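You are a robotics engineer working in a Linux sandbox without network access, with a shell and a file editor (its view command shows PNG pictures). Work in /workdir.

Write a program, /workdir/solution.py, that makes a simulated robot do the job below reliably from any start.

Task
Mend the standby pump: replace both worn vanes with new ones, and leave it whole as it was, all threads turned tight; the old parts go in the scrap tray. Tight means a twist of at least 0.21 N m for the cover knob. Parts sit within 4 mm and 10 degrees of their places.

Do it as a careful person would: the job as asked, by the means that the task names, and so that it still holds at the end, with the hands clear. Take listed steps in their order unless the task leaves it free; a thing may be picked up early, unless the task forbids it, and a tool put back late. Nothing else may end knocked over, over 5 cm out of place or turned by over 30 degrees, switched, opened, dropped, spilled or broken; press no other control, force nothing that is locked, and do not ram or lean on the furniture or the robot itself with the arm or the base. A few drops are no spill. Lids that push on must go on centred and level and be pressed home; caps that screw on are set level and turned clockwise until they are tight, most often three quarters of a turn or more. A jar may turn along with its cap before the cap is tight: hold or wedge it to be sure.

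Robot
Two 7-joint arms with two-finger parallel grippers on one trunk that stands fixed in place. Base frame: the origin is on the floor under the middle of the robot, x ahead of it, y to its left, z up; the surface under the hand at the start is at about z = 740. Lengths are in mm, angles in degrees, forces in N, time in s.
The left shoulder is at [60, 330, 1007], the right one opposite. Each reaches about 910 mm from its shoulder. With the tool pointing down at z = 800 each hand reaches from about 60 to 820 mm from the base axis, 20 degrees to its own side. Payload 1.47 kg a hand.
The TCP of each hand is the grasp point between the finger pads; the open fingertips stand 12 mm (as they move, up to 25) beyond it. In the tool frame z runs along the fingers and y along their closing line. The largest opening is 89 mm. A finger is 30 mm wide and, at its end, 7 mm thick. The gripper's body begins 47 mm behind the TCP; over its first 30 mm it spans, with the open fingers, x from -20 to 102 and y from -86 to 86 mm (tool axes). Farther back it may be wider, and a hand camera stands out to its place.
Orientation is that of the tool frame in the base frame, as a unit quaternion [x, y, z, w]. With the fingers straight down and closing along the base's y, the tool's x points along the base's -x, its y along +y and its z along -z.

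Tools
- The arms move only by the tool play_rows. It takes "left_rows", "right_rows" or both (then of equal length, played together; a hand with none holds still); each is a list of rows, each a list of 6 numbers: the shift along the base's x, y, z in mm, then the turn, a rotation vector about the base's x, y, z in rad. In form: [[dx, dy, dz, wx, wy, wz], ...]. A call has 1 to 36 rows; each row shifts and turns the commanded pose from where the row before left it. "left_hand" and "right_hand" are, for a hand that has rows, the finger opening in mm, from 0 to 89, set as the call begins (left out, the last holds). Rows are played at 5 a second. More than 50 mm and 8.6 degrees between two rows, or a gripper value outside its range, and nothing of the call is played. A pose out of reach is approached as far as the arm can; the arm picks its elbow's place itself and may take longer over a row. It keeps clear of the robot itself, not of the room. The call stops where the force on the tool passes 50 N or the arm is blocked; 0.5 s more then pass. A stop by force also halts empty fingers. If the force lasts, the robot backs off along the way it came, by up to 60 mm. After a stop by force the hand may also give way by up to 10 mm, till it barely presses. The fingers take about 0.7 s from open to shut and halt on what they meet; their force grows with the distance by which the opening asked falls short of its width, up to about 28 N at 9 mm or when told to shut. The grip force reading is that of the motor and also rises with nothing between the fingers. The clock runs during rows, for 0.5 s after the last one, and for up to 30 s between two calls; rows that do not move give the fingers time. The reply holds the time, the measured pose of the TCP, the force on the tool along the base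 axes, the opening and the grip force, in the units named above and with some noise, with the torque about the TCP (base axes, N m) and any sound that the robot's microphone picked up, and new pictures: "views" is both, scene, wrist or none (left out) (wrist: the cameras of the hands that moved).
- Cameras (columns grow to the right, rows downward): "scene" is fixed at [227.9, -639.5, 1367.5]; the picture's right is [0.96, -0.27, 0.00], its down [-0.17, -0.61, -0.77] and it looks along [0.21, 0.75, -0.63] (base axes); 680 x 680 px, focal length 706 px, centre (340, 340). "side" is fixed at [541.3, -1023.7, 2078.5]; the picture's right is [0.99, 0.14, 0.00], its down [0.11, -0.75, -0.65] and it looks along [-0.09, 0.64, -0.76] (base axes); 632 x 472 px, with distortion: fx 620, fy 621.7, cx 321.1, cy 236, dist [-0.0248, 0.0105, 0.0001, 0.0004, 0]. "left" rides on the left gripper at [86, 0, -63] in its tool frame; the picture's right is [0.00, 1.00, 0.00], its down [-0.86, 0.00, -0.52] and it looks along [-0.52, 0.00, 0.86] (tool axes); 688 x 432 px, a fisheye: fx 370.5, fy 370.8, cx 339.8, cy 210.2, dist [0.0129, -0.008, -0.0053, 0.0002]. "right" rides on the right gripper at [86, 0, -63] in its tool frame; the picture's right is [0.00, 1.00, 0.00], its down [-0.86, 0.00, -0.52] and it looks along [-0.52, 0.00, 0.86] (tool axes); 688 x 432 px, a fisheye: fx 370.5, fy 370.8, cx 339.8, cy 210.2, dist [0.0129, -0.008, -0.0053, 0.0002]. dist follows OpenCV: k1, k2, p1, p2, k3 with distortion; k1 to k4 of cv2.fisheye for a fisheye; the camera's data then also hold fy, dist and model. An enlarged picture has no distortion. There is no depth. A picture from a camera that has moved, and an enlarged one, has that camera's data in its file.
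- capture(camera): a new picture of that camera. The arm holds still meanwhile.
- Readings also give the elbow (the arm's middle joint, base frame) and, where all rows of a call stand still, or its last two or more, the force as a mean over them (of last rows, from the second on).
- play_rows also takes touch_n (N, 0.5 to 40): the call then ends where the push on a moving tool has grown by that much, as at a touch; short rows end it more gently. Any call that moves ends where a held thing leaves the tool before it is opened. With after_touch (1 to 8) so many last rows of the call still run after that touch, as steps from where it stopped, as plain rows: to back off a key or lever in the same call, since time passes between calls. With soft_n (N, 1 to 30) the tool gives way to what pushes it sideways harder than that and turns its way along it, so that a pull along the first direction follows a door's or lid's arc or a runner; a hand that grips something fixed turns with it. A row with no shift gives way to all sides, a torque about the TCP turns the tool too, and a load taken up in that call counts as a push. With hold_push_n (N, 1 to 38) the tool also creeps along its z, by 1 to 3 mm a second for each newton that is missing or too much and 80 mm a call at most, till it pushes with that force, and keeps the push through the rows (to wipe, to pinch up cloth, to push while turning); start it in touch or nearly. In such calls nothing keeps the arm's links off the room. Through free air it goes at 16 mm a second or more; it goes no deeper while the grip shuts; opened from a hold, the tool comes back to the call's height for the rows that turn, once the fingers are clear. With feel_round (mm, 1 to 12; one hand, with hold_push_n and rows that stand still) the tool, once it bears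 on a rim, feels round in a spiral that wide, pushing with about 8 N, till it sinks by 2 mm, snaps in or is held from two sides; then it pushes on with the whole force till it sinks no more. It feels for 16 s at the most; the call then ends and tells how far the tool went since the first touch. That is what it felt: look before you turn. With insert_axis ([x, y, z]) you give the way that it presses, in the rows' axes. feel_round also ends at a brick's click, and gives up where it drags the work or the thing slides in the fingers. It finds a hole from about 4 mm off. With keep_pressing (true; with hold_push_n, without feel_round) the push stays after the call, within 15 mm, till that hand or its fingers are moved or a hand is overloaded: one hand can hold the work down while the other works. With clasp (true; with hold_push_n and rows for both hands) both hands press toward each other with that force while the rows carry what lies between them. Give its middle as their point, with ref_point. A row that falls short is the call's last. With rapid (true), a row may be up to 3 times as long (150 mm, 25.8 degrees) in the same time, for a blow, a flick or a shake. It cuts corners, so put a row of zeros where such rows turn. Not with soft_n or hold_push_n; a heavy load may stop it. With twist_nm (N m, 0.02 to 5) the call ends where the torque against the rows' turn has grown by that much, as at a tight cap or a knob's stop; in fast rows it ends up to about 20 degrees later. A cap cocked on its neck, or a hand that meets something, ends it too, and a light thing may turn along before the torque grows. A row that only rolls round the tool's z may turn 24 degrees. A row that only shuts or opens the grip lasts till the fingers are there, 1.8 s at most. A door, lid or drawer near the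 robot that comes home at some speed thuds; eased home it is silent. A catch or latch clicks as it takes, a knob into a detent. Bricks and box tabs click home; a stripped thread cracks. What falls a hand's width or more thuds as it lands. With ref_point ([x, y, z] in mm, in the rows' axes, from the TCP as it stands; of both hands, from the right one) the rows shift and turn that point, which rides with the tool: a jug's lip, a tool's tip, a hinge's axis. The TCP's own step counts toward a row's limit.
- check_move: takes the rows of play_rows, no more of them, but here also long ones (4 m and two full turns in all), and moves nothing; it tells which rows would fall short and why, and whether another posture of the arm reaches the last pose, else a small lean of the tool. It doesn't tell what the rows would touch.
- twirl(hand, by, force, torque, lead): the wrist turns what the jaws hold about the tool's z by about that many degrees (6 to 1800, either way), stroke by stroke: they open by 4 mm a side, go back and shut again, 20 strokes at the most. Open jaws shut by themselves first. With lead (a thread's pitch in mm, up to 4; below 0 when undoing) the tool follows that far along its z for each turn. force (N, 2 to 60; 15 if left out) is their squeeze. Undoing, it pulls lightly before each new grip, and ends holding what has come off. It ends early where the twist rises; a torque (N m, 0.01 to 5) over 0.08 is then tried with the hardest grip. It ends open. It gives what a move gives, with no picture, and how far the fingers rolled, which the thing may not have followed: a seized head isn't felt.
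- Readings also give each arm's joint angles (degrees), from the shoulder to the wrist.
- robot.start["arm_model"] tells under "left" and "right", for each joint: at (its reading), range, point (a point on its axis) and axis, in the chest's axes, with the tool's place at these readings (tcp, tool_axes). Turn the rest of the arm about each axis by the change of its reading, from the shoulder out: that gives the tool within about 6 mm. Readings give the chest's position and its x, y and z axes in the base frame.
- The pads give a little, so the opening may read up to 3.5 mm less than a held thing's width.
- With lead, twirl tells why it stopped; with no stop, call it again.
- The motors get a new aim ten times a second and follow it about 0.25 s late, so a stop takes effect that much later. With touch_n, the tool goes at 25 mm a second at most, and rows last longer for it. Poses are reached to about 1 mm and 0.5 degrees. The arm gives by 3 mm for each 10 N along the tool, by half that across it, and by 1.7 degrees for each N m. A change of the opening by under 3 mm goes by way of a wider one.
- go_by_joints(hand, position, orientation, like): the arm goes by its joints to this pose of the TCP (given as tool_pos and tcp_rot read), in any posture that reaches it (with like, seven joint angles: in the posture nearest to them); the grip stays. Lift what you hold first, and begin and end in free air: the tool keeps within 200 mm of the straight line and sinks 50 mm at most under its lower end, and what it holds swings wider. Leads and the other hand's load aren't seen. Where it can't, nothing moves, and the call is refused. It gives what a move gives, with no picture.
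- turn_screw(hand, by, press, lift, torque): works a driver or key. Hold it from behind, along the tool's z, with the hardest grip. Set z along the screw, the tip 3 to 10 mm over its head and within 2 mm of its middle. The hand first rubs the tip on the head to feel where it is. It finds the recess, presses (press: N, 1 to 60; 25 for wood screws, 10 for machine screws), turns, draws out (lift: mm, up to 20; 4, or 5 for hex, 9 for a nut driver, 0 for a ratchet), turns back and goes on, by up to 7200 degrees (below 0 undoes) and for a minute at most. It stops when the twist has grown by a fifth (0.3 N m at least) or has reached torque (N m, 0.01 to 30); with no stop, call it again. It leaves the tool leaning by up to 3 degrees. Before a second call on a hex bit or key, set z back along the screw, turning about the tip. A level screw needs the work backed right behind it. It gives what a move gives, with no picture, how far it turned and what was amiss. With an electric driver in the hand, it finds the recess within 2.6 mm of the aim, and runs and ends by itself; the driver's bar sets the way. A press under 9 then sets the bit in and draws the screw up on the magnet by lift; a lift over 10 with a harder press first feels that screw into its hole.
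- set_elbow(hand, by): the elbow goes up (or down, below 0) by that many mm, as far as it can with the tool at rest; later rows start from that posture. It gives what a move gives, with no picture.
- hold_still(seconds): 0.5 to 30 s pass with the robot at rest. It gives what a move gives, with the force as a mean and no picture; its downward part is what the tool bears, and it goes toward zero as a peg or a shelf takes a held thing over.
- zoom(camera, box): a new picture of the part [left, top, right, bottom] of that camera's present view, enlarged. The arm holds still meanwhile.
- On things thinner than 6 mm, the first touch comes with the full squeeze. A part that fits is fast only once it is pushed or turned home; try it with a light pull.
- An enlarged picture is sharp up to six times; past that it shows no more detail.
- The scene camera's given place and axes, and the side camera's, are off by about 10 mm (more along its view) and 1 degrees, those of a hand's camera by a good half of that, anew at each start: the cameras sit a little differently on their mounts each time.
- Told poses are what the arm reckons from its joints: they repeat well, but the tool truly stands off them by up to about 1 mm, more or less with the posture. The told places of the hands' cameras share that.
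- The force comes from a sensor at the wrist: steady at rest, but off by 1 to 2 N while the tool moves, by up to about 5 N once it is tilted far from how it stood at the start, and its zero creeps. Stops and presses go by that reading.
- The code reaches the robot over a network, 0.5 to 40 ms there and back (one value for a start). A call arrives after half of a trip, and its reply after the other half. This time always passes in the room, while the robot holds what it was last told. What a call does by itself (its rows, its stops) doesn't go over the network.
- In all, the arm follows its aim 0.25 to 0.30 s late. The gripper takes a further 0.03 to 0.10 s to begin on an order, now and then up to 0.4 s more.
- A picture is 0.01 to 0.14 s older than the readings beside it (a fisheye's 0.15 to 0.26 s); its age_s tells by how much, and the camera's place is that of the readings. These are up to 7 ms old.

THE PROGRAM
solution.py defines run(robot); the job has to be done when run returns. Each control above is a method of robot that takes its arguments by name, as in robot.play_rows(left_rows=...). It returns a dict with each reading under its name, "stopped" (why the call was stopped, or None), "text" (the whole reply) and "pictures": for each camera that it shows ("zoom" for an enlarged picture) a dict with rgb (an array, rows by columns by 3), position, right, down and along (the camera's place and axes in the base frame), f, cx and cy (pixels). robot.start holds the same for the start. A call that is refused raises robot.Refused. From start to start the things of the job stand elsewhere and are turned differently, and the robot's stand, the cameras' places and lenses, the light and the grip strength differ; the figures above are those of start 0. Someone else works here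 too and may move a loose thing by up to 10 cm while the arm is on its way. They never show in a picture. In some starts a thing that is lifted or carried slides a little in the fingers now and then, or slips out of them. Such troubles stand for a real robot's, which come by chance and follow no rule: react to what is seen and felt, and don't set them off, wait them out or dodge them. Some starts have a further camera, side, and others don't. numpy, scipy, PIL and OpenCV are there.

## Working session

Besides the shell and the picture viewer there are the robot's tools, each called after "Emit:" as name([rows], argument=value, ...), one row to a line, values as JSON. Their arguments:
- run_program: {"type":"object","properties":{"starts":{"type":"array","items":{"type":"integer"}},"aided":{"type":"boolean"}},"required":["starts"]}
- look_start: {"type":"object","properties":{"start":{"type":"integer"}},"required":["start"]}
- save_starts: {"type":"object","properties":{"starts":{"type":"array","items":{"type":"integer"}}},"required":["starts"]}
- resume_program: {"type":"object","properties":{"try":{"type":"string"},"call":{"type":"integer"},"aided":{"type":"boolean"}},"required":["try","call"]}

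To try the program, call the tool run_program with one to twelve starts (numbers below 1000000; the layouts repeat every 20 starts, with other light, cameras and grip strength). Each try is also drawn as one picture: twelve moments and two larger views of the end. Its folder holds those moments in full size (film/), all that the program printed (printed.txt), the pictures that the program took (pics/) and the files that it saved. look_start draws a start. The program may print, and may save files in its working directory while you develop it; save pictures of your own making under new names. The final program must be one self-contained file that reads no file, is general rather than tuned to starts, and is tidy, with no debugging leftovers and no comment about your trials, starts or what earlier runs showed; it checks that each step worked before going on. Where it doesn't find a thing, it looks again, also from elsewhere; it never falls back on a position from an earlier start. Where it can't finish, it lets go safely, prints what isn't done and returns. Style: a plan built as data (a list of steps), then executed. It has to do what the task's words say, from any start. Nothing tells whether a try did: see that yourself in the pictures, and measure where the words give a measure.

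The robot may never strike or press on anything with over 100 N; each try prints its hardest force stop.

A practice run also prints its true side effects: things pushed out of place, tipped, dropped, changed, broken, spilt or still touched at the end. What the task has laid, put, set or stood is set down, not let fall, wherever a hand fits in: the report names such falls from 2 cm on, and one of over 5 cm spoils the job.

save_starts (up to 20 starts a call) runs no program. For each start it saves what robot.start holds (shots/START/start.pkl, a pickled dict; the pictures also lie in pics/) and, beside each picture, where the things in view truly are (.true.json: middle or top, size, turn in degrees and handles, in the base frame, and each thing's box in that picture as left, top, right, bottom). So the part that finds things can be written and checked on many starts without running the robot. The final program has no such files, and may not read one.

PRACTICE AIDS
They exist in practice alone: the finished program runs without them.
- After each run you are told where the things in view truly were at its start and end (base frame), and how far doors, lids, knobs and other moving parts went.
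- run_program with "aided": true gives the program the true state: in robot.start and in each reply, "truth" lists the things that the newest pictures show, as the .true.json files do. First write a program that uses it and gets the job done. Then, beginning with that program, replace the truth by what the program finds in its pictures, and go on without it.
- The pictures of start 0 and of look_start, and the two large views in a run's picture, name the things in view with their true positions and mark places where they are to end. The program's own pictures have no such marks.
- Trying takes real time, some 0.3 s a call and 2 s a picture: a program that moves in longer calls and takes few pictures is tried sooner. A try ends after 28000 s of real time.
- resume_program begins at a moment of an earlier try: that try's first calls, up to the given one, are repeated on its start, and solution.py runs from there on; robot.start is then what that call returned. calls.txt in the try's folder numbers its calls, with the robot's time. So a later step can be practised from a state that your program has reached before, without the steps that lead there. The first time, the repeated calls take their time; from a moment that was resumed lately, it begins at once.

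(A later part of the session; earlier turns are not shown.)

```bash
cd /workdir && cat src/40_arm.py src/50_bench.py
```

```text
# ---------------------------------------------------------------- arms

class Trouble(Exception):
    """A step has not worked; it may be tried again, and has used up so many of its tries."""

    def __init__(self, text, tries=1):
        super().__init__(text)
        self.tries = tries


CARRY_GAP = 11
UPPER_ARM, FOREARM, FOREARM_CRANK, WRIST_CRANK, HAND_LENGTH = 297.7, 351.2, 12.75, 76, 247


def tool(place, yaw, swing=(0, 0)):
    """The pose of a tool that points down, is swung about x and y and then turned by the yaw."""
    return frame(place, (0, 0, yaw)) @ frame(turn=(*swing, 0)) @ DOWN


def coordinates(pose, near):
    """A tool's place, yaw and lean about the base's x and y as six numbers, with the yaw within half a turn of the given one."""
    _, _, z, w = Rotation.from_matrix((pose @ DOWN)[:3, :3]).as_quat()
    yaw = near + (np.degrees(2 * np.arctan2(z, w)) - near + 180) % 360 - 180
    return np.array([*place_of(pose), yaw, *turn_of(pose @ DOWN @ spin(-yaw))[:2]])


def pose_at(state):
    return frame(state[:3], (*state[4:], 0)) @ spin(state[3]) @ DOWN


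def paced(states, shift, turn):
    """States along a polyline, none further from the one before than the shift and the turn."""
    steps = np.diff(states, axis=0)
    costs = np.maximum(norm(steps[:, :3], axis=1) / shift, (abs(steps[:, 3]) + norm(steps[:, 4:], axis=1)) / turn)
    clock = np.r_[0, np.cumsum(costs)]
    ticks = np.linspace(0, clock[-1], int(clock[-1]) + 2)
    return np.stack([np.interp(ticks, clock, column) for column in np.transpose(states)], 1)


def rows_through(states):
    poses = [pose_at(state) for state in states]
    return [np.r_[place_of(b) - place_of(a), np.radians(turn_of(b @ inv(a)))].tolist() for a, b in zip(poses, poses[1:])]


class Arm:
    """One arm with its hand and camera.

    While it holds a part, that part's pose rides with the tool, and it is carried with so much leeway."""

    def __init__(self, robot, side):
        self.robot, self.side, self.readings = robot, side, dict(robot.start)
        self.sign = 1 if side == "left" else -1
        self.mid_yaw, self.shoulder = 150 * self.sign, np.array([60, 330 * self.sign, 1007])
        self.mount, self.bench = np.eye(4), None
        self.load, self.hold, self.width, self.leeway, self.aimed = None, None, 0.0, CARRY_GAP, self.state
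        self.first_pose, self.first_view, self.first_views = self.pose, View(robot.start["pictures"][side]), []
        self.home = np.array([280, 470 * self.sign, self.place[2]])

    def read(self, name):
        return np.array(self.readings[f"{self.side}_{name}"], float)

    @property
    def place(self):
        return self.read("tool_pos")

    @property
    def pose(self):
        return frame(self.place, Rotation.from_quat(self.read("tcp_rot")).as_rotvec(degrees=True))

    @property
    def opening(self):
        return int(round(float(self.read("opening"))))

    @property
    def state(self):
        return coordinates(self.pose, self.mid_yaw + self.sign * self.read("joint angles")[6])

    def aim(self, pose):
        """The state to aim for to get to a pose: by a small turn if one will do, else within the wrist's range."""
        near = coordinates(pose, self.aimed[3])
        return near if abs(near[3] - self.aimed[3]) < 10 else coordinates(pose, self.mid_yaw)

    def distance_to(self, places):
        return norm((places - self.shoulder)[..., :2], axis=-1)

    def cramp(self, poses):
        """How tightly tool poses fold the arm, with its elbow up.

        It is infinite where they are out of reach, throw the elbow back or bend the wrist upward."""
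        along = poses[..., :3, 2]
        wrist = poses[..., :3, 3] - HAND_LENGTH * along - self.shoulder
        forearm = wrist * (1 - UP)
        for _ in range(4):
            end = wrist - WRIST_CRANK * unit(np.cross(along, np.cross(forearm, along)))
            span, out = norm(end, axis=-1), unit(end * (1 - UP))
            rise = np.arcsin(end[..., 2] / span)
            slope = (rise - corner_angle(span, FOREARM, UPPER_ARM) - np.radians(FOREARM_CRANK))[..., None]
            forearm = out * np.cos(slope) + UP * np.sin(slope)
        bend = np.sum(along * (out * np.sin(slope) - UP * np.cos(slope)), -1)
        elbow = np.degrees(rise + corner_angle(span, UPPER_ARM, FOREARM))
        return np.where((span > 205) & (span < 648) & (elbow < 128) & (bend > 0.2), np.maximum(280 - span, 0), np.inf)

    def strain(self, poses):
        """How awkward tool poses are; infinite where the arm cannot take them or the tool leans too far."""
        turn = poses @ DOWN
        yaw = np.degrees(np.arctan2(turn[..., 1, 0] - turn[..., 0, 1], turn[..., 0, 0] + turn[..., 1, 1]))
        twist = abs((yaw - self.mid_yaw + 180) % 360 - 180)
        lean = np.degrees(np.arccos(np.clip(turn[..., 2, 2], -1, 1)))
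        return np.where((twist < 162) & (lean < 62), 0.3 * twist + 0.06 * lean ** 2, np.inf) + self.cramp(poses)

    def take(self, part, width):
        """Notes that the fingers have closed on a part of this width."""
        self.load, self.hold, self.width, self.leeway = part, inv(self.pose) @ part.pose, width, CARRY_GAP
        part.fallen, part.misses = False, 0

    def call(self, control, **arguments):
        """Runs a control and returns why it stopped, if it did.

        The arm follows its aim in small jumps, so a small miss corrects the reckoned aim only in part."""
        reply = getattr(self.robot, control)(**arguments)
        self.readings.update(reply)
        miss = self.state - self.aimed
        self.aimed = self.aimed + miss * np.clip(abs(miss) / np.repeat((1.2, 0.9), 3), 0.2, 1)
        stopped = reply["stopped"] or ""
        if self.load:
            part = self.load
            part.pose = self.pose @ self.hold
            if self.opening < 0.6 * self.width or "left the tool" in stopped:
                self.load, part.known, part.fallen = None, False, True
                raise Trouble(f"the {part.name} slipped out of the {self.side} hand")
        return stopped

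    def play(self, states, opening=None, **options):
        if opening is not None:
            options[f"{self.side}_hand"] = opening
        for first in range(0, len(states) - 1, 36):
            stretch = states[first:first + 37]
            self.aimed = stretch[-1]
            stopped = self.call("play_rows", **{f"{self.side}_rows": rows_through(stretch)}, **options)
            if stopped:
                return stopped
        return ""

    def set_opening(self, opening):
        self.play([self.aimed] * 5, opening)

    def follow(self, states, speed, **options):
        states = paced(states, speed / 5, 8)
        return self.play([*states, states[-1], states[-1]], **options)

    def move(self, pose, speed=60, **options):
        return self.follow([self.aimed, self.aim(pose)], speed, **options)

    def shift(self, by, speed=30):
        return self.move(frame(by) @ pose_at(self.aimed), speed)

    def feel(self, pose, force, speed=15):
        """Moves toward a pose till the tool meets something; tells whether it did."""
        return bool(self.move(pose, speed, touch_n=force))

    def points(self, opening=None):
        """Points on the hand and its load, in the tool's frame."""
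        points = [hand_points(self.opening)] + [hand_points(opening or self.opening)] * bool(opening)
        return np.vstack(points + ([carry(self.hold, self.load.kind.skin)] if self.load else []))

    def reaches(self, *poses):
        if np.isinf(self.cramp(np.array(poses))).any():
            return False
        states = paced([self.state, *map(self.aim, poses)], 300, 60)
        try:
            return "short" not in self.robot.check_move(**{f"{self.side}_rows": rows_through(states)})["text"]
        except self.robot.Refused:
            return False

    def travel(self, goal, terrain, opening=None):
        """Goes to a pose over whatever stands between. A load is carried low and by feel; after a bump, higher."""
        points, margin = self.points(opening), self.leeway if self.load else 30
        start, end = self.aimed, self.aim(goal)
        path = paced([start, np.r_[end[:2], start[2], end[3:]]], 5, 3)
        needed = np.array([s[2] + margin - terrain.gap(carry(pose_at(s), points), margin) for s in path])
        if not self.load:
            needed = np.maximum(needed, np.linspace(start[2], end[2], len(path)))
        needed = np.r_[start[2], np.maximum(needed[:-1], needed[1:]), end[2]]
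        levels = np.minimum(np.maximum.accumulate(needed), np.maximum.accumulate(needed[::-1])[::-1])
        states = np.repeat(path, 2, 0)
        states[:, 2] = np.repeat(levels, 2)[1:-1]
        stopped = self.follow(states, 25, touch_n=12) if self.load else self.follow(states, 170, opening=opening)
        if stopped:
            self.leeway += 15
            raise Trouble(f"the {self.side} arm was stopped on its way: {stopped}")

    @property
    def parked(self):
        return norm(self.place - self.home) < 20

    def unwind(self, terrain):
        """Brings the elbow back over the arm if it has wandered to the side, which costs reach."""
        joints = self.read("joint angles").tolist()
        if (abs(joints[2]) > 40 or abs(joints[4]) > 100 or joints[5] < 0) and not (self.load or self.parked):
            self.shift(max(70 - terrain.gap(carry(self.pose, self.points()), 50), 0) * UP, 100)
            way = float(bearing(self.place - self.shoulder))
            like = [-self.sign * way, 0, 0, joints[3], 0, 60, self.sign * (float(self.aimed[3]) - way) - 180]
            with contextlib.suppress(self.robot.Refused):
                self.call("go_by_joints", hand=self.side, position=self.place.tolist(),
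                          orientation=self.read("tcp_rot").tolist(), like=like)

    def viewpoint(self, target, yaw, pitch, distance):
        """The tool's pose from which the camera sees the target a little above the picture's middle."""
        camera = tool((0, 0, 0), yaw, (0, pitch)) @ inv(self.first_pose) @ self.first_view.told
        return tool(target - carry(camera, distance * unit(np.array([0, -0.1, 1]))), yaw, (0, pitch))

    def lookouts(self, target, distance, terrain):
        """Viewpoints all round a target that the arm can take, as near to the distance as there is room."""
        sweep, found = 1 if self.state[3] < self.mid_yaw else -1, []
        for twist in (-115, 0, 115, 58, -58):
            poses = (self.viewpoint(target, self.mid_yaw + sweep * twist, -8, distance + more) for more in range(0, 200, 25))
            found += itertools.islice((pose for pose in poses if terrain.gap(carry(pose, self.points()), 20) > 25), 1)
        return [pose for pose in found if np.isfinite(self.cramp(pose))]

    def look(self, points=None):
        """A picture from the hand's camera; given points, an enlarged one that shows them."""
        box_ = None if points is None else self.framing(points)
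        if box_:
            reply = self.robot.zoom(camera=self.side, box=box_)
        else:
            reply = self.robot.capture(camera=self.side)
        return View(next(iter(reply["pictures"].values())), self.mount, self.bench, [(fingers(self.opening), self.pose)])

    def framing(self, points):
        """The square of the camera's picture that holds the points, or None if they need all of it."""
        lens = self.first_view
        lens.mount = self.mount
        pixels = np.clip(lens.project(carry(self.first_pose @ inv(self.pose), points)), 0, lens.size)
        side = max(np.ptp(pixels, axis=0).max() + 70, 200)
        if side > lens.size.min():
            return None
        corner = np.clip((pixels.min(0) + pixels.max(0) - side) / 2, 0, lens.size - side)
        return [int(v) for v in (*corner, *(corner + side))]
# ---------------------------------------------------------------- what is on the bench

# Places in the pump's frame from over which the whole bench is seen.
TOUR = [(0, 0, 0), (-110, 170, 0), (-110, -170, 0), (90, 220, 0), (70, -230, 0), (-40, 300, 0), (-30, -360, 0)]


class Part:
    """A thing on the bench. Its seats are poses in which it is sunk into, or over, another thing.

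    fallen tells that it was not set down where it is, and misses counts the failed tries to pick it up."""

    def __init__(self, name, kind, seats=()):
        self.name, self.kind, self.seats = name, kind, list(seats)
        self.pose, self.known = (self.seats[0], True) if self.seats else (None, False)
        self.fallen, self.misses = False, 0

    @property
    def middle(self):
        return carry(self.pose, self.kind.middle)

    @property
    def points(self):
        return carry(self.pose, self.kind.skin)

    def found(self, pose):
        """Notes where it is; of the poses that look alike, the one nearest to the last is kept."""
        if self.pose is not None:
            pose = min((pose @ twin for twin in self.kind.twins), key=lambda p: norm(turn_of(inv(self.pose) @ p)))
        self.pose, self.known = pose, True

    def astray(self, pose):
        """How far it stands out of the room that it would fill in the pose."""
        points = carry(inv(pose), self.points)
        return -np.max([solid.depth(points) for solid in self.kind.solids], 0).min()

    def note_seat(self):
        """If it sits in its first seat, moves its seats to where it has just been seen."""
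        if self.seats and self.astray(self.seats[0]) < 3:
            seat = self.seats[0]
            seen = frame((*self.pose[:2, 3], seat[2, 3]), turn_of(self.pose @ inv(seat)) * UP)
            self.seats = [seen @ frame(-place_of(seat)) @ other for other in self.seats]


class Bench:
    """The pump, the parts round it, and the two arms that look at them."""

    def __init__(self, robot):
        self.robot = robot
        self.left, self.right = self.arms = [Arm(robot, side) for side in ("left", "right")]
        self.pump, self.parts = frame((450, 0, BENCH_HEIGHT)), {}
        self.bare, self.extent, self.memories = None, True, []
        self.random = np.random.default_rng(0)

    def add(self, name, kind, seats=()):
        self.parts[name] = Part(name, kind, seats)
        return self.parts[name]

    def other(self, arm):
        return self.right if arm is self.left else self.left

    def holder_of(self, part):
        return next((arm for arm in self.arms if arm.load is part), None)

    def bodies(self, *without):
        return [(PUMP, self.pump), *((part.kind.shell, part.pose) for part in self.parts.values()
                                     if part.known and part not in without and not self.holder_of(part))]

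    def terrain(self, *without):
        return Terrain(place_of(self.pump), [(KEEP_OUT, self.pump), *self.bodies(*without)], self.extent)

    def remember(self, views):
        """Keeps views of the bench as it now is, against which a fallen part will stand out."""
        for view in views:
            view.own += self.bodies()
        self.memories += views

    def unwind(self):
        terrain = self.terrain()
        for arm in self.arms:
            arm.unwind(terrain)

    def park(self, *arms):
        for arm in arms:
            if not arm.parked:
                arm.travel(tool(arm.home, arm.state[3]), self.terrain())

    def use(self, arm):
        """Gets the other arm out of this one's way."""
        self.unwind()
        self.park(self.other(arm))
        return arm

    def views_of(self, place, distance, points=None):
        """Pictures of a place from up to three sides, enlarged to the points if these are given."""
        terrain, views = self.terrain(), []
        lookouts = {arm: arm.lookouts(place, distance, terrain) for arm in [arm for arm in self.arms if arm.load] or self.arms}
        for arm in sorted(lookouts, key=lambda arm: arm.distance_to(place) + 250 * arm.parked - 500 * min(len(lookouts[arm]), 3)):
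            for pose in lookouts[arm]:
                if len(views) < 3 and self.use(arm).reaches(pose):
                    arm.travel(pose, terrain)
                    views.append(arm.look(points))
            if views:
                break
        return views

    def side_views(self, arm, points):
        """A picture of an arm's load from the other hand, as nearly along the closing line as that hand gets; or none."""
        other, terrain = self.other(arm), self.terrain()
        for way in sorted(-arm.sign * np.arange(60, 121, 15), key=lambda a: -abs(heading(a) @ arm.pose[:3, 1])):
            pose = other.viewpoint(arm.load.middle, way + 180, -25, 370)
            if terrain.gap(carry(pose, other.points()), 20) > 25 and other.reaches(pose):
                other.travel(pose, terrain)
                view = other.look(points)
                view.own.append((fingers(arm.opening), arm.pose))
                self.park(other)
                return [view]
        return []

    def best_fit(self, part, views, guesses, centre, radius):
        """Where the views show a part: at one of the guesses or within the radius, but not in the place of its like."""
        if not views:
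            return best_of([])
        bodies, terrain = self.bodies(part), self.terrain(part)
        others = [other for other in self.parts.values() if other.known and other.kind is part.kind and other is not part]
        for view in views if self.memories else []:
            view.heed_changes(self.memories, bodies, [(other.kind.solids, other.pose) for other in others], terrain, part.kind.size)
        fits = itertools.chain((polish(part.kind, pose, views, bodies, terrain) for pose in guesses),
                               search(part.kind, views, bodies, terrain, centre, radius))
        return best_of(weighed(part.kind, fit, views, bodies) for fit in fits if all(other.astray(fit.pose) > 4 for other in others))

    def examine(self, part, pose):
        """Looks closely at where a part seems to be, and notes its pose if it is there."""
        middle = carry(pose, part.kind.middle)
        views = self.views_of(middle, 130 + 0.7 * part.kind.size, carry(pose, part.kind.skin))
        fit = self.best_fit(part, views, [pose], middle, 20)
        if fit.support > LIKELY:
            part.found(fit.pose)
        return fit.support > LIKELY

    def seek(self, part, views, centre, radius):
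        """Looks for a part in the views, first where it is likely to be; tells whether it was found."""
        guesses = [pose for pose in (part.pose, *part.seats) if pose is not None and norm(place_of(pose) - centre) < radius]
        fit = self.best_fit(part, views, guesses, centre, radius)
        return fit.support > FAINT and self.examine(part, fit.pose)

    def locate(self, part):
        """Finds a part: near where it was last, or else anywhere on the bench."""
        part.known = False
        last = place_of(self.pump) if part.pose is None else part.middle
        tour = sorted(carry(self.pump, TOUR), key=lambda place: norm(place - last))
        for centre, distance, radius in [(last, 210, 140), *((place, 300, 200) for place in tour)]:
            centre = np.array([*centre[:2], min(centre[2], max(self.terrain().under(centre, 10), self.pump[2, 3]) + 15)])
            if self.seek(part, self.views_of(centre, distance), centre, radius):
                return
        raise Trouble(f"the {part.name} was not found", 4)

    def confirm(self, part, view, spreads=(3, 3, 0.4, 0.7, 0.7, 4)):
        """Checks in one picture that a part is where it should be, and corrects its pose."""
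        fit = refit(part.kind, part.pose, [view], self.bodies(part), spreads, (3.5, 2, 1))
        part.known = fit.support > LIKELY
        if part.known:
            part.pose = fit.pose
        return part.known

    def free_ground(self, part):
        """The terrain, with a wall on all that is not bare bench."""
        terrain = self.terrain(part)
        terrain.heights[~self.bare] = terrain.level + 100
        return terrain

    def rule_out(self, points):
        """Notes that the bench is not bare under the points."""
        self.bare[self.terrain().cells(points)] = False
```

```bash
cd /workdir && cat src/60_moves.py
```

```text
# ---------------------------------------------------------------- picking and placing

HOVER = frame((0, 0, -36))
SPARE_PLACES = [(110, 200, 0), (95, 270, 0), (-135, 0, 0), (-135, 170, 0), (-135, -170, 0)]
NUDGES = [frame(), *(frame(1.3 * heading(a)) for a in range(0, 360, 60)),
          *(frame(2.6 * heading(a)) for a in range(15, 360, 30))]

Goal = namedtuple("Goal", "pose cost", defaults=(0,))
Move = namedtuple("Move", "arm grip opening goal")


def pinches(part, terrain):
    """The grips by which a part can be had as it lies, upright or leaning, with the fingers clear of the ground."""
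    handle = part.kind.handle.surface(1)
    centre = carry(part.pose, part.kind.handle.centre)
    for closing in (s * c for c in part.kind.closings for s in (1, -1)):
        across, depths = part.pose[:3, :3] @ closing, handle @ closing
        if abs(across[2]) > 0.6:
            continue
        face, width = carry(part.pose, handle[depths > depths.max() - 0.6]), np.ptp(depths)
        along = unit(across * across[2] - UP)
        upright = frame(centre)
        upright[:3, :3] = np.array([np.cross(across, along), across, along]).T
        tip = fingertip(width)
        for lean, shift in itertools.product(range(-55, 56, 11), range(-20, 21, 8)):
            pose = upright @ frame(turn=(0, lean, 0)) @ frame((shift, 0, 12 - tip))
            lack = 0.7 - terrain.gap(carry(pose, skin_of_fingers(round(width) + 4)))
            pose = pose @ frame((0, 0, max(lack, 0) / pose[2, 2]))
            x, _, z = carry(inv(pose), face).T
            pinched = np.sum((abs(x) < 15) & (z < tip) & (z > tip - 42))
            if pinched >= 8:
                yield Grip(inv(part.pose) @ pose, width, 1000 / np.sqrt(pinched) + 300 * abs(across[2]))


def has_room(terrain, pose, width, opening, margin=1):
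    """Whether the hand is clear of the ground in a pose, both open and shut to the width."""
    return all(terrain.gap(carry(pose, hand_points(o)), margin) > 0 for o in (round(width), opening))


def pierces(part, grip_pose, opening):
    points = carry(grip_pose, hand_points(opening))
    return any(solid.depth(points).max() > 0 for solid in part.kind.shell)


def plan_move(bench, part, grips, goals, arms):
    """The cheapest way of gripping a part that also serves to bring it to one of the goals, or None."""
    terrain, overall, held = bench.terrain(part), bench.terrain(), bench.holder_of(part)
    if held:
        arms, grips = [arm for arm in arms if arm is held], [Grip(inv(held.hold), held.width, 0)]

    def opening_for(grip):
        pose = part.pose @ grip.pose
        return next((o for o in (round(grip.width + 15), round(grip.width + 8)) if held or (
            has_room(terrain, pose, grip.width, o) and has_room(overall, pose @ HOVER, o, o) and not pierces(part, grip.pose, o))), None)

    grips = list(filter(opening_for, grips))
    if not (arms and grips and goals):
        return None
    openings, in_part = list(map(opening_for, grips)), np.array([grip.pose for grip in grips])
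    picks, places = part.pose @ in_part, np.array([goal.pose for goal in goals]) @ in_part[:, None]
    turns = 20 * norm(places[..., :3, :3] - picks[:, None, :3, :3], axis=(-1, -2))
    whims = 80 * part.misses * bench.random.random(len(grips))
    fixed = turns + np.add.outer([grip.cost for grip in grips] + whims, [goal.cost for goal in goals])
    costs = np.array([fixed + arm.strain(places) + (0 if held else arm.strain(picks)[:, None]) + 100 * (arm is not arms[0])
                      for arm in arms])

    @functools.lru_cache(None)
    def pick_reached(a, g):
        return bool(held) or arms[a].reaches(picks[g] @ HOVER, picks[g])

    refusals = 0
    for index in np.argsort(costs, axis=None)[:min(np.isfinite(costs).sum(), 20000)]:
        a, g, k = np.unravel_index(index, costs.shape)
        if has_room(terrain, places[g, k], grips[g].width, openings[g]) and pick_reached(a, g):
            if arms[a].reaches(raised(picks[g], 40), raised(places[g, k], 40), places[g, k]):
                return Move(arms[a], grips[g], openings[g], goals[k].pose)
            refusals += 1
            if refusals > 40:
                break
    return None


def back_out(arm):
    arm.shift(arm.pose[:3, :3] @ place_of(HOVER), 60)


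def reach_for(bench, part, arm, grip, opening):
    """Brings the open fingers round a part, after a last look at it from just above."""
    bench.use(arm).travel(part.pose @ grip.pose @ HOVER, bench.terrain(), opening)
    if not bench.confirm(part, arm.look(part.points)):
        raise Trouble(f"the {part.name} is not where it was")
    part.note_seat()
    pose = part.pose @ grip.pose
    grounded = bench.terrain(part).gap(carry(pose, hand_points(round(grip.width)))) < 3
    arm.move(pose @ HOVER, 30)
    touched = arm.feel(pose @ frame((0, 0, 6 * grounded)), 3, 12 if grounded else 20)
    if touched and carry(inv(pose), arm.place)[2] < -4 - 2 * grounded:
        back_out(arm)
        part.known = False
        raise Trouble(f"the fingers met something on their way to the {part.name}")


def pick(bench, part, move):
    arm, width = move.arm, move.grip.width
    part.misses += 1
    reach_for(bench, part, arm, move.grip, move.opening)
    arm.set_opening(0)
    if not 0.6 * width < arm.opening < width + 3:
        arm.set_opening(move.opening)
        back_out(arm)
        part.known = False
        raise Trouble(f"the fingers missed the {part.name}")
    arm.take(part, width)
    lift(bench, arm)


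def clearance(bench, arm, pose):
    """How far the load has to rise from a pose, with the hand, to be clear of all round it."""
    points = carry(pose @ inv(arm.hold), arm.points())
    return max(arm.leeway - bench.terrain().gap(points, 4), 0)


def lift(bench, arm):
    """Raises the load clear; where it sticks, the hand gives way sideways."""
    clear = raised(arm.pose, clearance(bench, arm, arm.load.pose))
    if arm.feel(clear, 12, 25) and arm.move(clear, 15, soft_n=3):
        raise Trouble(f"the {arm.load.name} is stuck")


def hover(bench, arm, goal, least=0):
    """Carries the load to just over a goal."""
    arm.travel(raised(goal, max(clearance(bench, arm, goal), least)) @ inv(arm.hold), bench.terrain())


def gauge_load(bench, arm, views=None):
    """Sees how the load now sits in the fingers, in which it may have slid."""
    part = arm.load
    views = views or [arm.look(part.points)]
    pinch = arm.pose @ frame((0, 0, fingertip(arm.width) - 8))
    spreads = (1.5, 0.5, 2, 0.6, 3, 1.5) if len(views) == 1 else (3, 1, 3, 0.6, 6, 0.4)
    slid = (frame(slide * pinch[:3, 2]) @ part.pose for slide in (0, 4, 8))
    fits = [refit(part.kind, pose, views, bench.bodies(), spreads, axes=pinch) for pose in slid]
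    fit = fits[np.argmax([fit.support - 0.03 * k for k, fit in enumerate(fits)])]
    if fit.support > FAINT:
        part.pose = fit.pose
        arm.take(part, arm.width)


def height_over(arm, goal):
    return (arm.load.middle - carry(goal, arm.load.kind.middle))[2]


def lower(arm, goal, force=4, beyond=6):
    """Lowers the load toward a goal till it meets something; tells how far over the goal it then is."""
    arm.feel(raised(goal, -beyond) @ inv(arm.hold), force)
    return height_over(arm, goal)


def align(arm, goal):
    """Sets the load right over a goal, at its present height."""
    arm.feel(raised(goal, height_over(arm, goal)) @ inv(arm.hold), 12, 25)


def sink(arm, goal, nudges):
    """Lowers the load into a seat. Where it catches, it is eased off and tried a little to the side."""
    deepest, tries = np.inf, [goal]
    while tries:
        aim = tries.pop(0)
        align(arm, aim)
        height = lower(arm, aim)
        if height < 6:
            return
        if height < deepest - 4:
            deepest, tries = height, [aim @ nudge for nudge in nudges]
        arm.shift(3 * UP)
    raise Trouble(f"the {arm.load.name} does not go down into its seat")


def release(arm, goal, opening):
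    """Lets go of the load, which has come to rest at the goal's height."""
    arm.load.pose = raised(arm.load.pose, -height_over(arm, goal))
    arm.load = None
    arm.set_opening(opening)
    back_out(arm)


def leave(bench, arm, goal, opening):
    """Lets go of the load, and looks whether it has stayed."""
    part = arm.load
    release(arm, goal, opening)
    bench.confirm(part, arm.look(part.points), (2, 2, 1.5, 1.5, 1.5, 3))


def set_down(bench, arm, goal, opening):
    part = arm.load
    hover(bench, arm, goal, 28)
    gauge_load(bench, arm)
    align(arm, goal)
    if not -35 < lower(arm, goal, 3, 40) < 10:
        bench.rule_out(part.points)
        lift(bench, arm)
        raise Trouble(f"there is no level ground under the {part.name}")
    leave(bench, arm, goal, opening)


def spare_goals(bench, part, wishes, stances, arm, margin=16):
    """Poses in which a part can rest on bare bench in an arm's reach, each as near to a wished place as there is room.

    The first wish is the dearest."""
    terrain, goals = bench.free_ground(part), []
    places = terrain.places(np.s_[0:2 * terrain.HALF:4, 0:2 * terrain.HALF:4], terrain.level)
    taken, in_reach = np.uint8(terrain.under(places, margin) > terrain.level + 1), abs(arm.distance_to(places) - 470) < 170
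    nearest_first = [np.argsort(norm(places - wish, axis=-1), axis=None) for wish in wishes]
    for (up, cost), turn in itertools.product(stances, range(0, 360, 30)):
        pose = part.kind.resting(up, np.zeros(3), bearing(bench.pump[:, 0]) + turn)
        half = int(part.kind.size / 8) + 1
        footprint = np.zeros((2 * half + 1,) * 2, np.uint8)
        footprint[tuple(np.round(carry(pose, part.kind.skin).T[:2] / 4).astype(int) + half)] = 1
        free = (in_reach & (cv2.dilate(taken, footprint) == 0)).ravel()
        for order in nearest_first if free.any() else []:
            place = places.reshape(-1, 3)[order[free[order].argmax()]]
            goals.append(Goal(frame(place) @ pose, cost + 0.4 * norm(place - wishes[0])))
    return goals


def carry_over(bench, part, grips, goals, arms, place):
    """Picks a part up by one of the grips and places it at one of the goals, if there is a way; tells whether there was."""
    move = plan_move(bench, part, grips, goals, arms)
    if move:
        if not move.arm.load:
            pick(bench, part, move)
        place(bench, move.arm, move.goal, move.opening)
    return bool(move)


def all_grips(bench, part):
    """Every grip on a part as it lies. The empty hands make room, so that either arm can be tried."""
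    bench.park(*(arm for arm in bench.arms if not arm.load))
    return [*part.kind.grips, *part.kind.spare_grips, *pinches(part, bench.terrain(part))]


def regrasp(bench, part, arm):
    """Stands up a part that an arm cannot work with as it lies, or else lays it down anew; tells whether there was a way."""
    kind, grips, terrain = part.kind, all_grips(bench, part), bench.terrain(part)
    upright = [(up, cost) for up, cost in kind.stances if not cost] + [(up, 400) for up in kind.topples]
    righting = [grip for grip in grips if min(angle_between(-grip.pose[:3, 2], up) for up, _ in upright) < 61]
    wishes = [np.array([*part.middle[:2], bench.pump[2, 3]]), *carry(bench.pump, SPARE_PLACES)]

    def goals(stances, penalty):
        spares = spare_goals(bench, part, wishes, stances, arm, max(16, round(66 - kind.size / 2)))
        return [Goal(pose, cost + penalty(pose)) for pose, cost in spares if part.astray(pose) > 8]

    def awkwardness(pose):
        """How hard it would be to stand the part up from a pose; chance keeps it from going to and fro."""
        strains = arm.strain(pose @ np.reshape([grip.pose for grip in righting], (-1, 4, 4)))
        free = (strains[g] for g in np.argsort(strains)[:min(np.isfinite(strains).sum(), 20)]
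                if has_room(terrain, pose @ righting[g].pose, righting[g].width, round(righting[g].width + 15), 8))
        return 3 * next(free, 700) + 100 * bench.random.random()

    return (carry_over(bench, part, grips, goals(upright, lambda pose: 0), bench.arms, set_down)
            or carry_over(bench, part, grips, goals(kind.stances, awkwardness), bench.arms, set_down))


def ways_out(bench, part, terrain):
    """The shifts along which a part is free to slide, first those that end on the most open ground."""
    points, shifts = part.points, []
    floor = min(terrain.gap(points, -1), 0) - 1.5
    for way in WAYS:
        path = np.arange(5, 96, 5)[:, None] * way
        shifts += list(path[np.logical_and.accumulate(terrain.gap(points + path[:, None], -1) > floor)][3::3])
    disc = part.middle + np.array([radius * way for radius in range(10, 61, 10) for way in WAYS])

    def cost(shift):
        steps = abs(terrain.under(disc + shift) - terrain.under(part.middle + shift))
        return np.minimum(steps, 25).mean() + 0.03 * norm(shift) + bench.random.random()

    return sorted(shifts, key=cost)


def presses(bench, part, terrain):
    """Pairs of an arm and a pose in which its shut fingers bear on a part and on nothing else, the best first."""
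    relief, found = Terrain(place_of(bench.pump), [(part.kind.solids, part.pose)]), []
    spots = [part.middle, *(part.middle + 0.7 * (bench.random.permutation(part.points)[:24] - part.middle))]
    for yaw, swing in itertools.product(range(0, 360, 30), ((0, 0), (0, 22), (0, -22), (18, 0), (-18, 0))):
        tips = carry(tool((0, 0, 0), yaw, swing), skin_of_fingers(0))
        lowest = tips[tips[:, 2] < tips[:, 2].min() + 0.5].mean(0)
        for spot in spots:
            pose = tool(spot - lowest, yaw, swing)
            pose = raised(pose, -relief.gap(tips + spot - lowest))
            if terrain.gap(carry(pose, hand_points(0)), 2) > 2.5:
                found += [(arm.strain(pose) + 5 * norm((spot - part.middle)[:2]) + 0.2 * arm.distance_to(spot), arm, pose)
                          for arm in bench.arms]
    return [(arm, pose) for cost, arm, pose in sorted(found, key=lambda f: f[0]) if np.isfinite(cost)]


def drag(bench, part):
    """Bears on a part with shut fingers and slides it toward open ground, if there is a way; tells whether there was."""
    if bench.holder_of(part):
        return False
    bench.park(*bench.arms)
    terrain = bench.terrain(part)
    ways = ((shift, arm, pose) for shift, (arm, pose) in itertools.product(ways_out(bench, part, terrain), presses(bench, part, terrain)[:300])
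            if all(terrain.gap(carry(frame(share * shift) @ pose, hand_points(0)), 2) > 1 for share in np.linspace(1, 0.1, 8)))
    for shift, arm, pose in itertools.islice(ways, 60):
        if arm.reaches(raised(pose, 30), pose, frame(shift) @ pose):
            arm.travel(raised(pose, 30), bench.terrain(), 0)
            part.known, part.misses = False, 0
            if arm.feel(raised(pose, -6), 3):
                arm.move(frame(shift) @ pose_at(arm.aimed), 20, hold_push_n=6, soft_n=12)
                part.pose = frame(shift) @ part.pose
            arm.shift(30 * UP, 60)
            return True
    return False


def bring(bench, part, arrived, goals, place, arms, any_grip=False):
    """Gets a part to where arrived() holds: goals() lists the poses to aim for and place puts it into one.

    A part that has fallen there is picked up and set down anew, unless the fingers keep missing it."""
    ways = [lambda: part.misses > 1 and drag(bench, part),
            lambda: carry_over(bench, part, part.kind.grips, goals(), arms, place),
            lambda: carry_over(bench, part, all_grips(bench, part)[:None if any_grip else len(part.kind.grips)], goals(), arms, place),
            lambda: regrasp(bench, part, arms[0]),
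            lambda: drag(bench, part)]
    for _ in range(6):
        if not part.known:
            bench.locate(part)
        if not bench.holder_of(part) and arrived() and (not part.fallen or part.misses > 3):
            return
        bench.unwind()
        if not any(way() for way in ways):
            part.known, part.misses = bool(bench.holder_of(part)), part.misses + 2
            raise Trouble(f"the {part.name} lies where the fingers cannot get at it", 2)
    raise Trouble(f"the {part.name} does not stay where it is put")
```

```bash
cd /workdir && cat src/70_job.py; cat t_edge.py; cat t_up.py
```

```text
# ---------------------------------------------------------------- the steps of the job

# Yaw, pitch and distance of the views from which a hand's camera is calibrated on the pump.
CALIBRATION = [(30, 0, 225), (80, 35, 235), (130, 0, 320), (180, 0, 205), (225, 35, 240), (270, -12, 240)]
KNOB_SEATS = {"left": frame(STUD_PLACES[0] + EAR_TOP * UP), "right": frame(STUD_PLACES[1] + EAR_TOP * UP)}
COVER_SEAT = frame(RIM * UP)
TIGHT = 0.35
VANE_NAMES = ("first", "second")


def pump_sightings(bench):
    """Rough poses of the pump: from the fixed cameras and the hands as they stand, then from other lookouts."""
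    pictures = [bench.robot.capture(camera=name)["pictures"][name] for name in bench.robot.start["pictures"]]
    poses = [pose for picture in pictures for pose in knob_pairs(View(picture), BENCH_HEIGHT)]
    yield from sorted(poses, key=lambda p: -sum(norm(place_of(p) - place_of(q)) < 40 for q in poses))
    for arm, y, yaw in itertools.product(bench.arms, (180, 20), (0, 180)):
        bench.use(arm).travel(tool((400, arm.sign * y, arm.home[2]), arm.sign * yaw), bench.terrain())
        yield from knob_pairs(arm.look(), BENCH_HEIGHT)


def calibrate(bench, arm):
    """Fits the pump and the hand camera's mount to pictures from all round it, which are returned.

    The pictures tell heights least well, so the bench keeps its given height if they nearly agree with it."""
    terrain, views = bench.terrain(), []
    arm.mount = frame()
    for yaw, pitch, distance in CALIBRATION:
        bench.use(arm).travel(arm.viewpoint(carry(bench.pump, 80 * UP), arm.sign * yaw, pitch, distance), terrain)
        views.append(arm.look())
    ring = carry(bench.pump, [radius * way for radius in (140, 180, 220) for way in WAYS])
    arm.bench = np.median(np.vstack([sample(v.rgb, v.project(ring[v.sees(ring, bench.bodies())])) for v in views]), 0)
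    for view in views:
        view.bench = arm.bench
    knobs = [Piece(KNOB, seat, RED) for seat in KNOB_SEATS.values()]
    fit = fit_edges(views, knobs, bench.pump, (12, 12, 10, 0.01, 0.01, 3), (20, 12, 7, 4, 2.5), mount_spreads=(7, 7, 15, 1, 1, 1))
    fit = fit_edges(views, [*knobs, Piece(COVER, COVER_SEAT, VIOLET)], fit.pose, (10, 10, 10, 0.01, 0.01, 3), (2.5, 1.5, 1),
                    mount_spreads=(6, 6, 6, 1, 1, 1))
    lack = BENCH_HEIGHT - fit.pose[2, 3]
    lack *= abs(lack) < 4.5
    arm.mount = inv(views[0].told) @ raised(views[0].pose, lack)
    for view in views:
        view.mount = arm.mount
    return fit._replace(pose=raised(fit.pose, lack)), views


def set_pump(bench, pose):
    bench.pump = pose
    bench.add("cover", COVER_KIND, [pose @ COVER_SEAT])
    bench.add("rotor", FULL_ROTOR, [pose @ frame(ROTOR_PLACE)])
    for side, seat in KNOB_SEATS.items():
        bench.add(f"{side} knob", KNOB_KIND, [pose @ seat, raised(pose @ seat, THREAD_LENGTH)])


def find_pump(bench):
    for pose in pump_sightings(bench):
        set_pump(bench, pose)
        for arm in (bench.right, bench.left):
            fit, arm.first_views = calibrate(bench, arm)
            if fit.support < FAINT:
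                break
            set_pump(bench, fit.pose)
        else:
            bench.bare = bare_bench(bench.left.first_views + bench.right.first_views, bench.terrain())
            bench.extent = hull(bench.bare)
            return
    raise Trouble("the pump was not found")


def find_thing(bench, name, kind):
    part = bench.add(name, kind)
    if not any(bench.seek(part, arm.first_views, place_of(bench.pump), 420) for arm in bench.arms):
        bench.locate(part)


def find_new_vanes(bench):
    seats = [bench.parts["holder"].pose @ frame(place) for place in HOLDER_SLOTS]
    seats.sort(key=lambda seat: norm(place_of(seat) - place_of(bench.pump)))
    seats = [seat @ spin(180 * (seat[:3, 0] @ bench.pump[:3, 0] < 0)) for seat in seats]
    vanes = [bench.add(f"{name} new vane", NEW_VANE, [seat]) for name, seat in zip(VANE_NAMES, seats)]
    for vane in vanes:
        if not bench.examine(vane, vane.pose):
            bench.locate(vane)
    bench.remember(bench.left.first_views + bench.right.first_views)


def twirl(bench, arm, knob, by, **options):
    """Turns a knob on its stud till the wrist tells of a stop, which is returned."""
    yaw = arm.mid_yaw + 120 * np.sign(by)
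    knob.pose = raised(knob.seats[0], knob.pose[2, 3] - knob.seats[0][2, 3])
    grip = KNOB_KIND.grips[0]._replace(pose=frame(KNOB_GRIP * UP, (yaw - bearing(knob.pose[:, 0])) * UP) @ DOWN)
    reach_for(bench, knob, arm, grip, 48)
    lowest = place_of(knob.seats[0]) + KNOB_GRIP * UP
    for _ in range(6):
        for _ in range(2):
            arm.move(tool(lowest + np.clip(arm.place[2] - lowest[2], 0, THREAD_LENGTH) * UP, yaw))
        stopped = arm.call("twirl", hand=arm.side, by=by, lead=float(np.sign(by) * THREAD_PITCH), **options)
        knob.pose = arm.pose @ inv(grip.pose)
        if stopped:
            return stopped
    return ""


def on_stud(knob):
    return any(knob.astray(seat) < 5 for seat in knob.seats)


def unscrew(bench, side):
    knob, arm = bench.parts[f"{side} knob"], getattr(bench, side)
    if not knob.known:
        bench.locate(knob)
    if arm.load or not on_stud(knob):
        return
    if "come off" not in twirl(bench, arm, knob, -720, force=25):
        arm.set_opening(48)
        back_out(arm)
        knob.known = False
        raise Trouble(f"the {knob.name} has not come off")
    arm.take(knob, KNOB_KIND.grips[0].width)
    lift(bench, arm)


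def set_aside(bench, name, side, wish):
    part, arm = bench.parts[name], getattr(bench, side)

    def aside():
        return part.pose[2, 2] > 0.99 and part.pose[2, 3] < bench.pump[2, 3] + 4 and arm.distance_to(part.middle) < 660

    bring(bench, part, aside, lambda: spare_goals(bench, part, carry(bench.pump, [wish]), [(UP, 0)], arm), set_down, [arm])


def slot_seat(bench, rotor, angle):
    """The pose of a vane in the rotor's slot at an angle: its outer edge stands just off the bore."""
    slot = rotor @ spin(angle)
    ahead, beside, _ = carry(inv(slot), place_of(bench.pump))
    return slot @ frame((ahead + np.sqrt(BORE_RADIUS ** 2 - beside ** 2) - 16.3, 0, 0))


def vane_colours(bench, seat, views):
    """How black and how brown the top of a vane in this seat would look in the views."""
    top = carry(seat, [(x, y, 44) for x in range(-10, 11, 2) for y in (-1, 0, 1)])
    return np.array([np.mean([sample(view.likeness(colour), view.project(top)) for view in views]) for colour in (BLACK, BROWN)])


def rotor_views(bench):
    centre = bench.pump @ frame(ROTOR_PLACE)
    views = bench.views_of(carry(centre, 44 * UP), 160, carry(centre, drum(46, (15, 44)).corners))
    if not views:
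        raise Trouble("no hand can get a view of the rotor")
    return views


def inspect_rotor(bench):
    """Finds the rotor's slots, and tells the worn vanes, which are brown, from the sound black ones."""
    views, quarters = rotor_views(bench), range(0, 360, 90)
    rotor = max((bench.pump @ frame(ROTOR_PLACE, a * UP) for a in range(0, 90, 2)),
                key=lambda pose: sum(vane_colours(bench, slot_seat(bench, pose, a), views).max() for a in quarters))
    vanes = [Piece(VANE, inv(rotor) @ slot_seat(bench, rotor, a), None, True) for a in quarters]
    fit = fit_edges(views, [Piece(ROTOR, frame(), None, True), *vanes], rotor, (1.5, 1.5, 1, 0.01, 0.01, 3), (2.5, 1.5, 1, 0.7),
                    [(PUMP, bench.pump)])
    seats = [slot_seat(bench, fit.pose, a) for a in quarters]
    colours = [vane_colours(bench, seat, views) for seat in seats]
    worn = [seat for seat, (black, brown) in zip(seats, colours) if brown > max(black, 0.25)]
    if fit.support < FAINT or len(worn) != 2:
        raise Trouble(f"{len(worn)} worn vanes were seen in the rotor")
    bench.add("rotor", ROTOR_KIND, [fit.pose])
    for k, seat in enumerate(seats):
        bench.add(f"end of slot {k}", SLOT_END_KIND, [seat])
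    for k, seat in enumerate(seat for seat in seats if not any(seat is other for other in worn)):
        bench.add(f"{VANE_NAMES[k]} sound vane", NEW_VANE, [seat])
    for name, seat, other in zip(VANE_NAMES, worn, worn[::-1]):
        bench.add(f"{name} worn vane", WORN_VANE, [seat, other])
        bench.parts[f"{name} new vane"].seats[:0] = [seat, other]
    bench.remember(views)


def in_tray(bench, vane):
    return TRAY_ROOM.depth(carry(inv(bench.parts["tray"].pose), vane.middle)) > 0


def lay_in_tray(bench, arm, goal, opening):
    """Lays the held vane on the tray's floor. One that is held on end is leant over, to sink down flat."""
    vane, tray = arm.load, bench.parts["tray"]
    in_tray_frame = inv(tray.pose) @ goal
    arm.travel(raised(goal, 21 + arm.leeway) @ inv(arm.hold), bench.terrain())
    if not bench.confirm(tray, arm.look(), (3, 3, 0.1, 0.01, 0.01, 3)):
        raise Trouble("the tray is not where it was")
    goal = tray.pose @ in_tray_frame
    align(arm, goal)
    if lower(arm, goal, 3) > 12:
        lift(bench, arm)
        tray.known = False
        raise Trouble("something is in the way in the tray")
    arm.load, vane.known = None, False
    arm.set_opening(opening + 6)
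    back_out(arm)


def scrap(bench, name):
    vane, tray = bench.parts[name], bench.parts["tray"]

    def goals():
        if not tray.known:
            bench.locate(tray)
        terrain, poses = bench.terrain(vane), []
        for lean, side, yaw in itertools.product((20, 90, 160), (25, -25), (0, 180)):
            for up in ((0, s * np.sin(np.radians(lean)), np.cos(np.radians(lean))) for s in (1, -1)):
                poses.append(tray.pose @ WORN_VANE.resting(np.array(up), np.array([side, 0, TRAY_FLOOR]), yaw))
        return [Goal(pose, -50 * terrain.gap(carry(pose, WORN_VANE.skin), 8)) for pose in poses]

    if not tray.known:
        bench.locate(tray)
    bring(bench, vane, lambda: in_tray(bench, vane), goals, lay_in_tray, bench.arms, any_grip=True)


def lower_into_slot(bench, arm, goal, opening):
    """The hand's own camera sees the held vane edge on, so the other hand looks too; both views are pinned on the rotor."""
    vane, rotor = arm.load, bench.parts["rotor"]
    hover(bench, arm, goal)
    points = np.vstack([vane.points, rotor.points])
    views = [arm.look(points), *bench.side_views(arm, points)]
    for view in views:
        fit = fit_edges([view], [Piece(ROTOR, frame(), None, True)], rotor.pose, (2, 2, 0.05, 0.01, 0.01, 0.01), (4, 2.5, 1.5, 1),
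                        [*bench.bodies(rotor), (VANE, vane.pose)])
        if fit.support > FAINT:
            view.mount = inv(view.told) @ rotor.pose @ inv(fit.pose) @ view.pose
    gauge_load(bench, arm, views)
    outward = np.sign(goal[:3, 0] @ (place_of(goal) - place_of(rotor.pose)))
    steps = [(1, 0), (-1, 0), (0, 0.9), (0, -0.9), (2, 0), (-2, 0), (1.5, 1.5), (1.5, -1.5)]
    sink(arm, goal @ frame((0.4 * outward, 0, 0)), [frame((along * outward, across, 0)) for along, across in steps])
    release(arm, goal, opening)
    vane.known = bench.examine(vane, goal)


def fit_vane(bench, name):
    vane = bench.parts[name]
    seat = vane.seats[0]
    goals = [Goal(seat @ twin, 200 * bool(k)) for k, twin in enumerate(NEW_VANE.twins)]
    bring(bench, vane, lambda: vane.astray(seat) < 3.5, lambda: goals, lower_into_slot, [bench.left])


def check_rotor(bench):
    """Sees that a black vane is down in each of the four slots, and refits any that is not."""
    views = rotor_views(bench)
    vanes = [part for part in bench.parts.values() if part.kind is NEW_VANE]
    for vane in vanes:
        fit = refit(NEW_VANE, vane.seats[0], views, bench.bodies(vane), (2, 2, 2, 2, 2, 2), (3, 1.5, 1))
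        vane.pose, vane.known = fit.pose, fit.support > LIKELY
    for vane in vanes:
        fit_vane(bench, vane.name)


def lower_over_studs(bench, arm, goal, opening):
    hover(bench, arm, goal)
    gauge_load(bench, arm)
    turns = [spin(0.8), spin(-0.8)] * (arm.load.kind is COVER_KIND)
    sink(arm, goal, [*NUDGES[:7], *turns, *NUDGES[7:]])
    leave(bench, arm, goal, opening)


def fit_cover(bench):
    cover = bench.parts["cover"]
    bring(bench, cover, lambda: cover.astray(cover.seats[0]) < 3, lambda: [Goal(cover.seats[0])], lower_over_studs, [bench.left])


def tighten(bench, side):
    knob, arm = bench.parts[f"{side} knob"], getattr(bench, side)
    goals = [Goal(knob.seats[1] @ twin) for twin in KNOB_KIND.twins]
    bring(bench, knob, lambda: on_stud(knob), lambda: goals, lower_over_studs, [arm])
    stopped = twirl(bench, arm, knob, 720, torque=TIGHT)
    back_out(arm)
    if "rose to the torque" not in stopped:
        knob.known = False
        raise Trouble(f"the {knob.name} has not come tight")
    knob.pose = knob.seats[0]
    if not bench.confirm(knob, arm.look(knob.points), (1, 1, 3, 0.1, 0.1, 0.1)) or knob.astray(knob.seats[0]) > 3.5:
        twirl(bench, arm, knob, -90, force=60)
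        raise Trouble(f"the {knob.name} is tight before it is down")


def check_tray(bench):
    tray = bench.parts["tray"]
    if not bench.examine(tray, tray.pose):
        bench.locate(tray)
    for name in VANE_NAMES:
        vane = bench.parts[f"{name} worn vane"]
        vane.known = in_tray(bench, vane) and bench.examine(vane, vane.pose)
        scrap(bench, vane.name)


def clear_hands(bench):
    for arm in bench.arms:
        if arm.load:
            lift(bench, arm)
            if not regrasp(bench, arm.load, arm):
                raise Trouble(f"there is no room for the {arm.load.name}")
    bench.park(*bench.arms)


# ---------------------------------------------------------------- the plan

Step = namedtuple("Step", "text action arguments", defaults=((),))

PLAN = [
    Step("find the pump and calibrate the hand cameras on it", find_pump),
    Step("find the scrap tray", find_thing, ("tray", TRAY_KIND)),
    Step("find the vane holder", find_thing, ("holder", HOLDER_KIND)),
    Step("find the new vanes", find_new_vanes),
    Step("unscrew the left knob", unscrew, ("left",)),
    Step("set the left knob aside", set_aside, ("left knob", "left", (-75, 145, 0))),
    Step("unscrew the right knob", unscrew, ("right",)),
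    Step("set the right knob aside", set_aside, ("right knob", "right", (0, -145, 0))),
    Step("set the cover aside", set_aside, ("cover", "left", (125, 240, 0))),
    Step("find the worn vanes", inspect_rotor),
    Step("lay the first worn vane in the scrap tray", scrap, ("first worn vane",)),
    Step("lay the second worn vane in the scrap tray", scrap, ("second worn vane",)),
    Step("fit the first new vane", fit_vane, ("first new vane",)),
    Step("fit the second new vane", fit_vane, ("second new vane",)),
    Step("check the four vanes", check_rotor),
    Step("put the cover back", fit_cover),
    Step("screw the left knob tight", tighten, ("left",)),
    Step("screw the right knob tight", tighten, ("right",)),
    Step("check the scrap tray", check_tray),
    Step("take the hands clear", clear_hands),
]
TRIES = 14


def attempt(bench, step):
    """Carries out a step, again and again if need be; tells whether it worked."""
    tries = 0
    while tries < TRIES:
        try:
            step.action(bench, *step.arguments)
            return True
        except (Trouble, bench.robot.Refused) as trouble:
            print(f"trouble while trying to {step.text}: {trouble}")
            tries += getattr(trouble, "tries", 1)
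    return False


def run(robot):
    bench = Bench(robot)
    for index, step in enumerate(PLAN):
        if not attempt(bench, step):
            attempt(bench, PLAN[-1])
            print("Not done:", "; ".join(left.text for left in PLAN[index:-1] or [step]))
            return
    print("The pump is mended.")
from show import *
run='029_start312'; seen=set(); ims=[]
for i in range(30,110):
    r=pickle.load(open(f'runs/{run}/fit{i}.pkl','rb')); key=tuple(r['views'])
    if key in seen: continue
    seen.add(key); f=getfit(run,i); k=f['kind']; true=np.array([656,298,793.]); vis=[bool(v.sees(true[None])[0]) for v in f['views']]
    if sum(vis)<2: print(i,key,vis); continue
    t=time.time(); fits=[weighed(k,x,f['views'],f['bodies']) for x in search(k,f['views'],f['bodies'],f['terrain'],true+(-90,20,-40),200)]; b=best_of(fits)
    print(i,key,vis,[round(x.support,2) for x in fits],b.pose is not None and carry(b.pose,k.middle)-true,'%.0fs'%(time.time()-t))
    if b.support>.4: pickle.dump(b.pose,open(f'v/pose_{run}_{i}.pkl','wb')); ims+=[pic(f,v,b.pose) for v in f['views'][:3]]
if ims: tile(ims[:6],3,scale=.6)
from show import *
ims=[]
for a in sys.argv[1:]:
    run,ids=a.split(':')
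    for i in ids.split(','):
        f=getfit(run,int(i)); k=f['kind']; t=time.time(); mid=carry(f['pose'],k.middle)
        fits=[weighed(k,x,f['views'],f['bodies']) for x in itertools.chain([polish(k,f['pose'],f['views'],f['bodies'],f['terrain'])],search(k,f['views'],f['bodies'],f['terrain'],mid,20))]
        b=best_of(fits); tr=min((x for x in f['truth'] if 'centre' in x),key=lambda x:norm(carry(b.pose,k.middle)-x['centre']))
        print(a,i,[round(x.support,2) for x in fits],'err',carry(b.pose,k.middle)-tr['centre'],'tilt %.1f'%angle_between(b.pose[:3,2],UP),tr['tilt'],'up',b.pose[2,:3]*10,'%.0fs'%(time.time()-t))
        pickle.dump(b.pose,open(f'v/pose_{run}_{i}.pkl','wb'))
        ims+=[pic(f,v,b.pose) for v in f['views'][:3]]
tile(ims,3,scale=.6)
```

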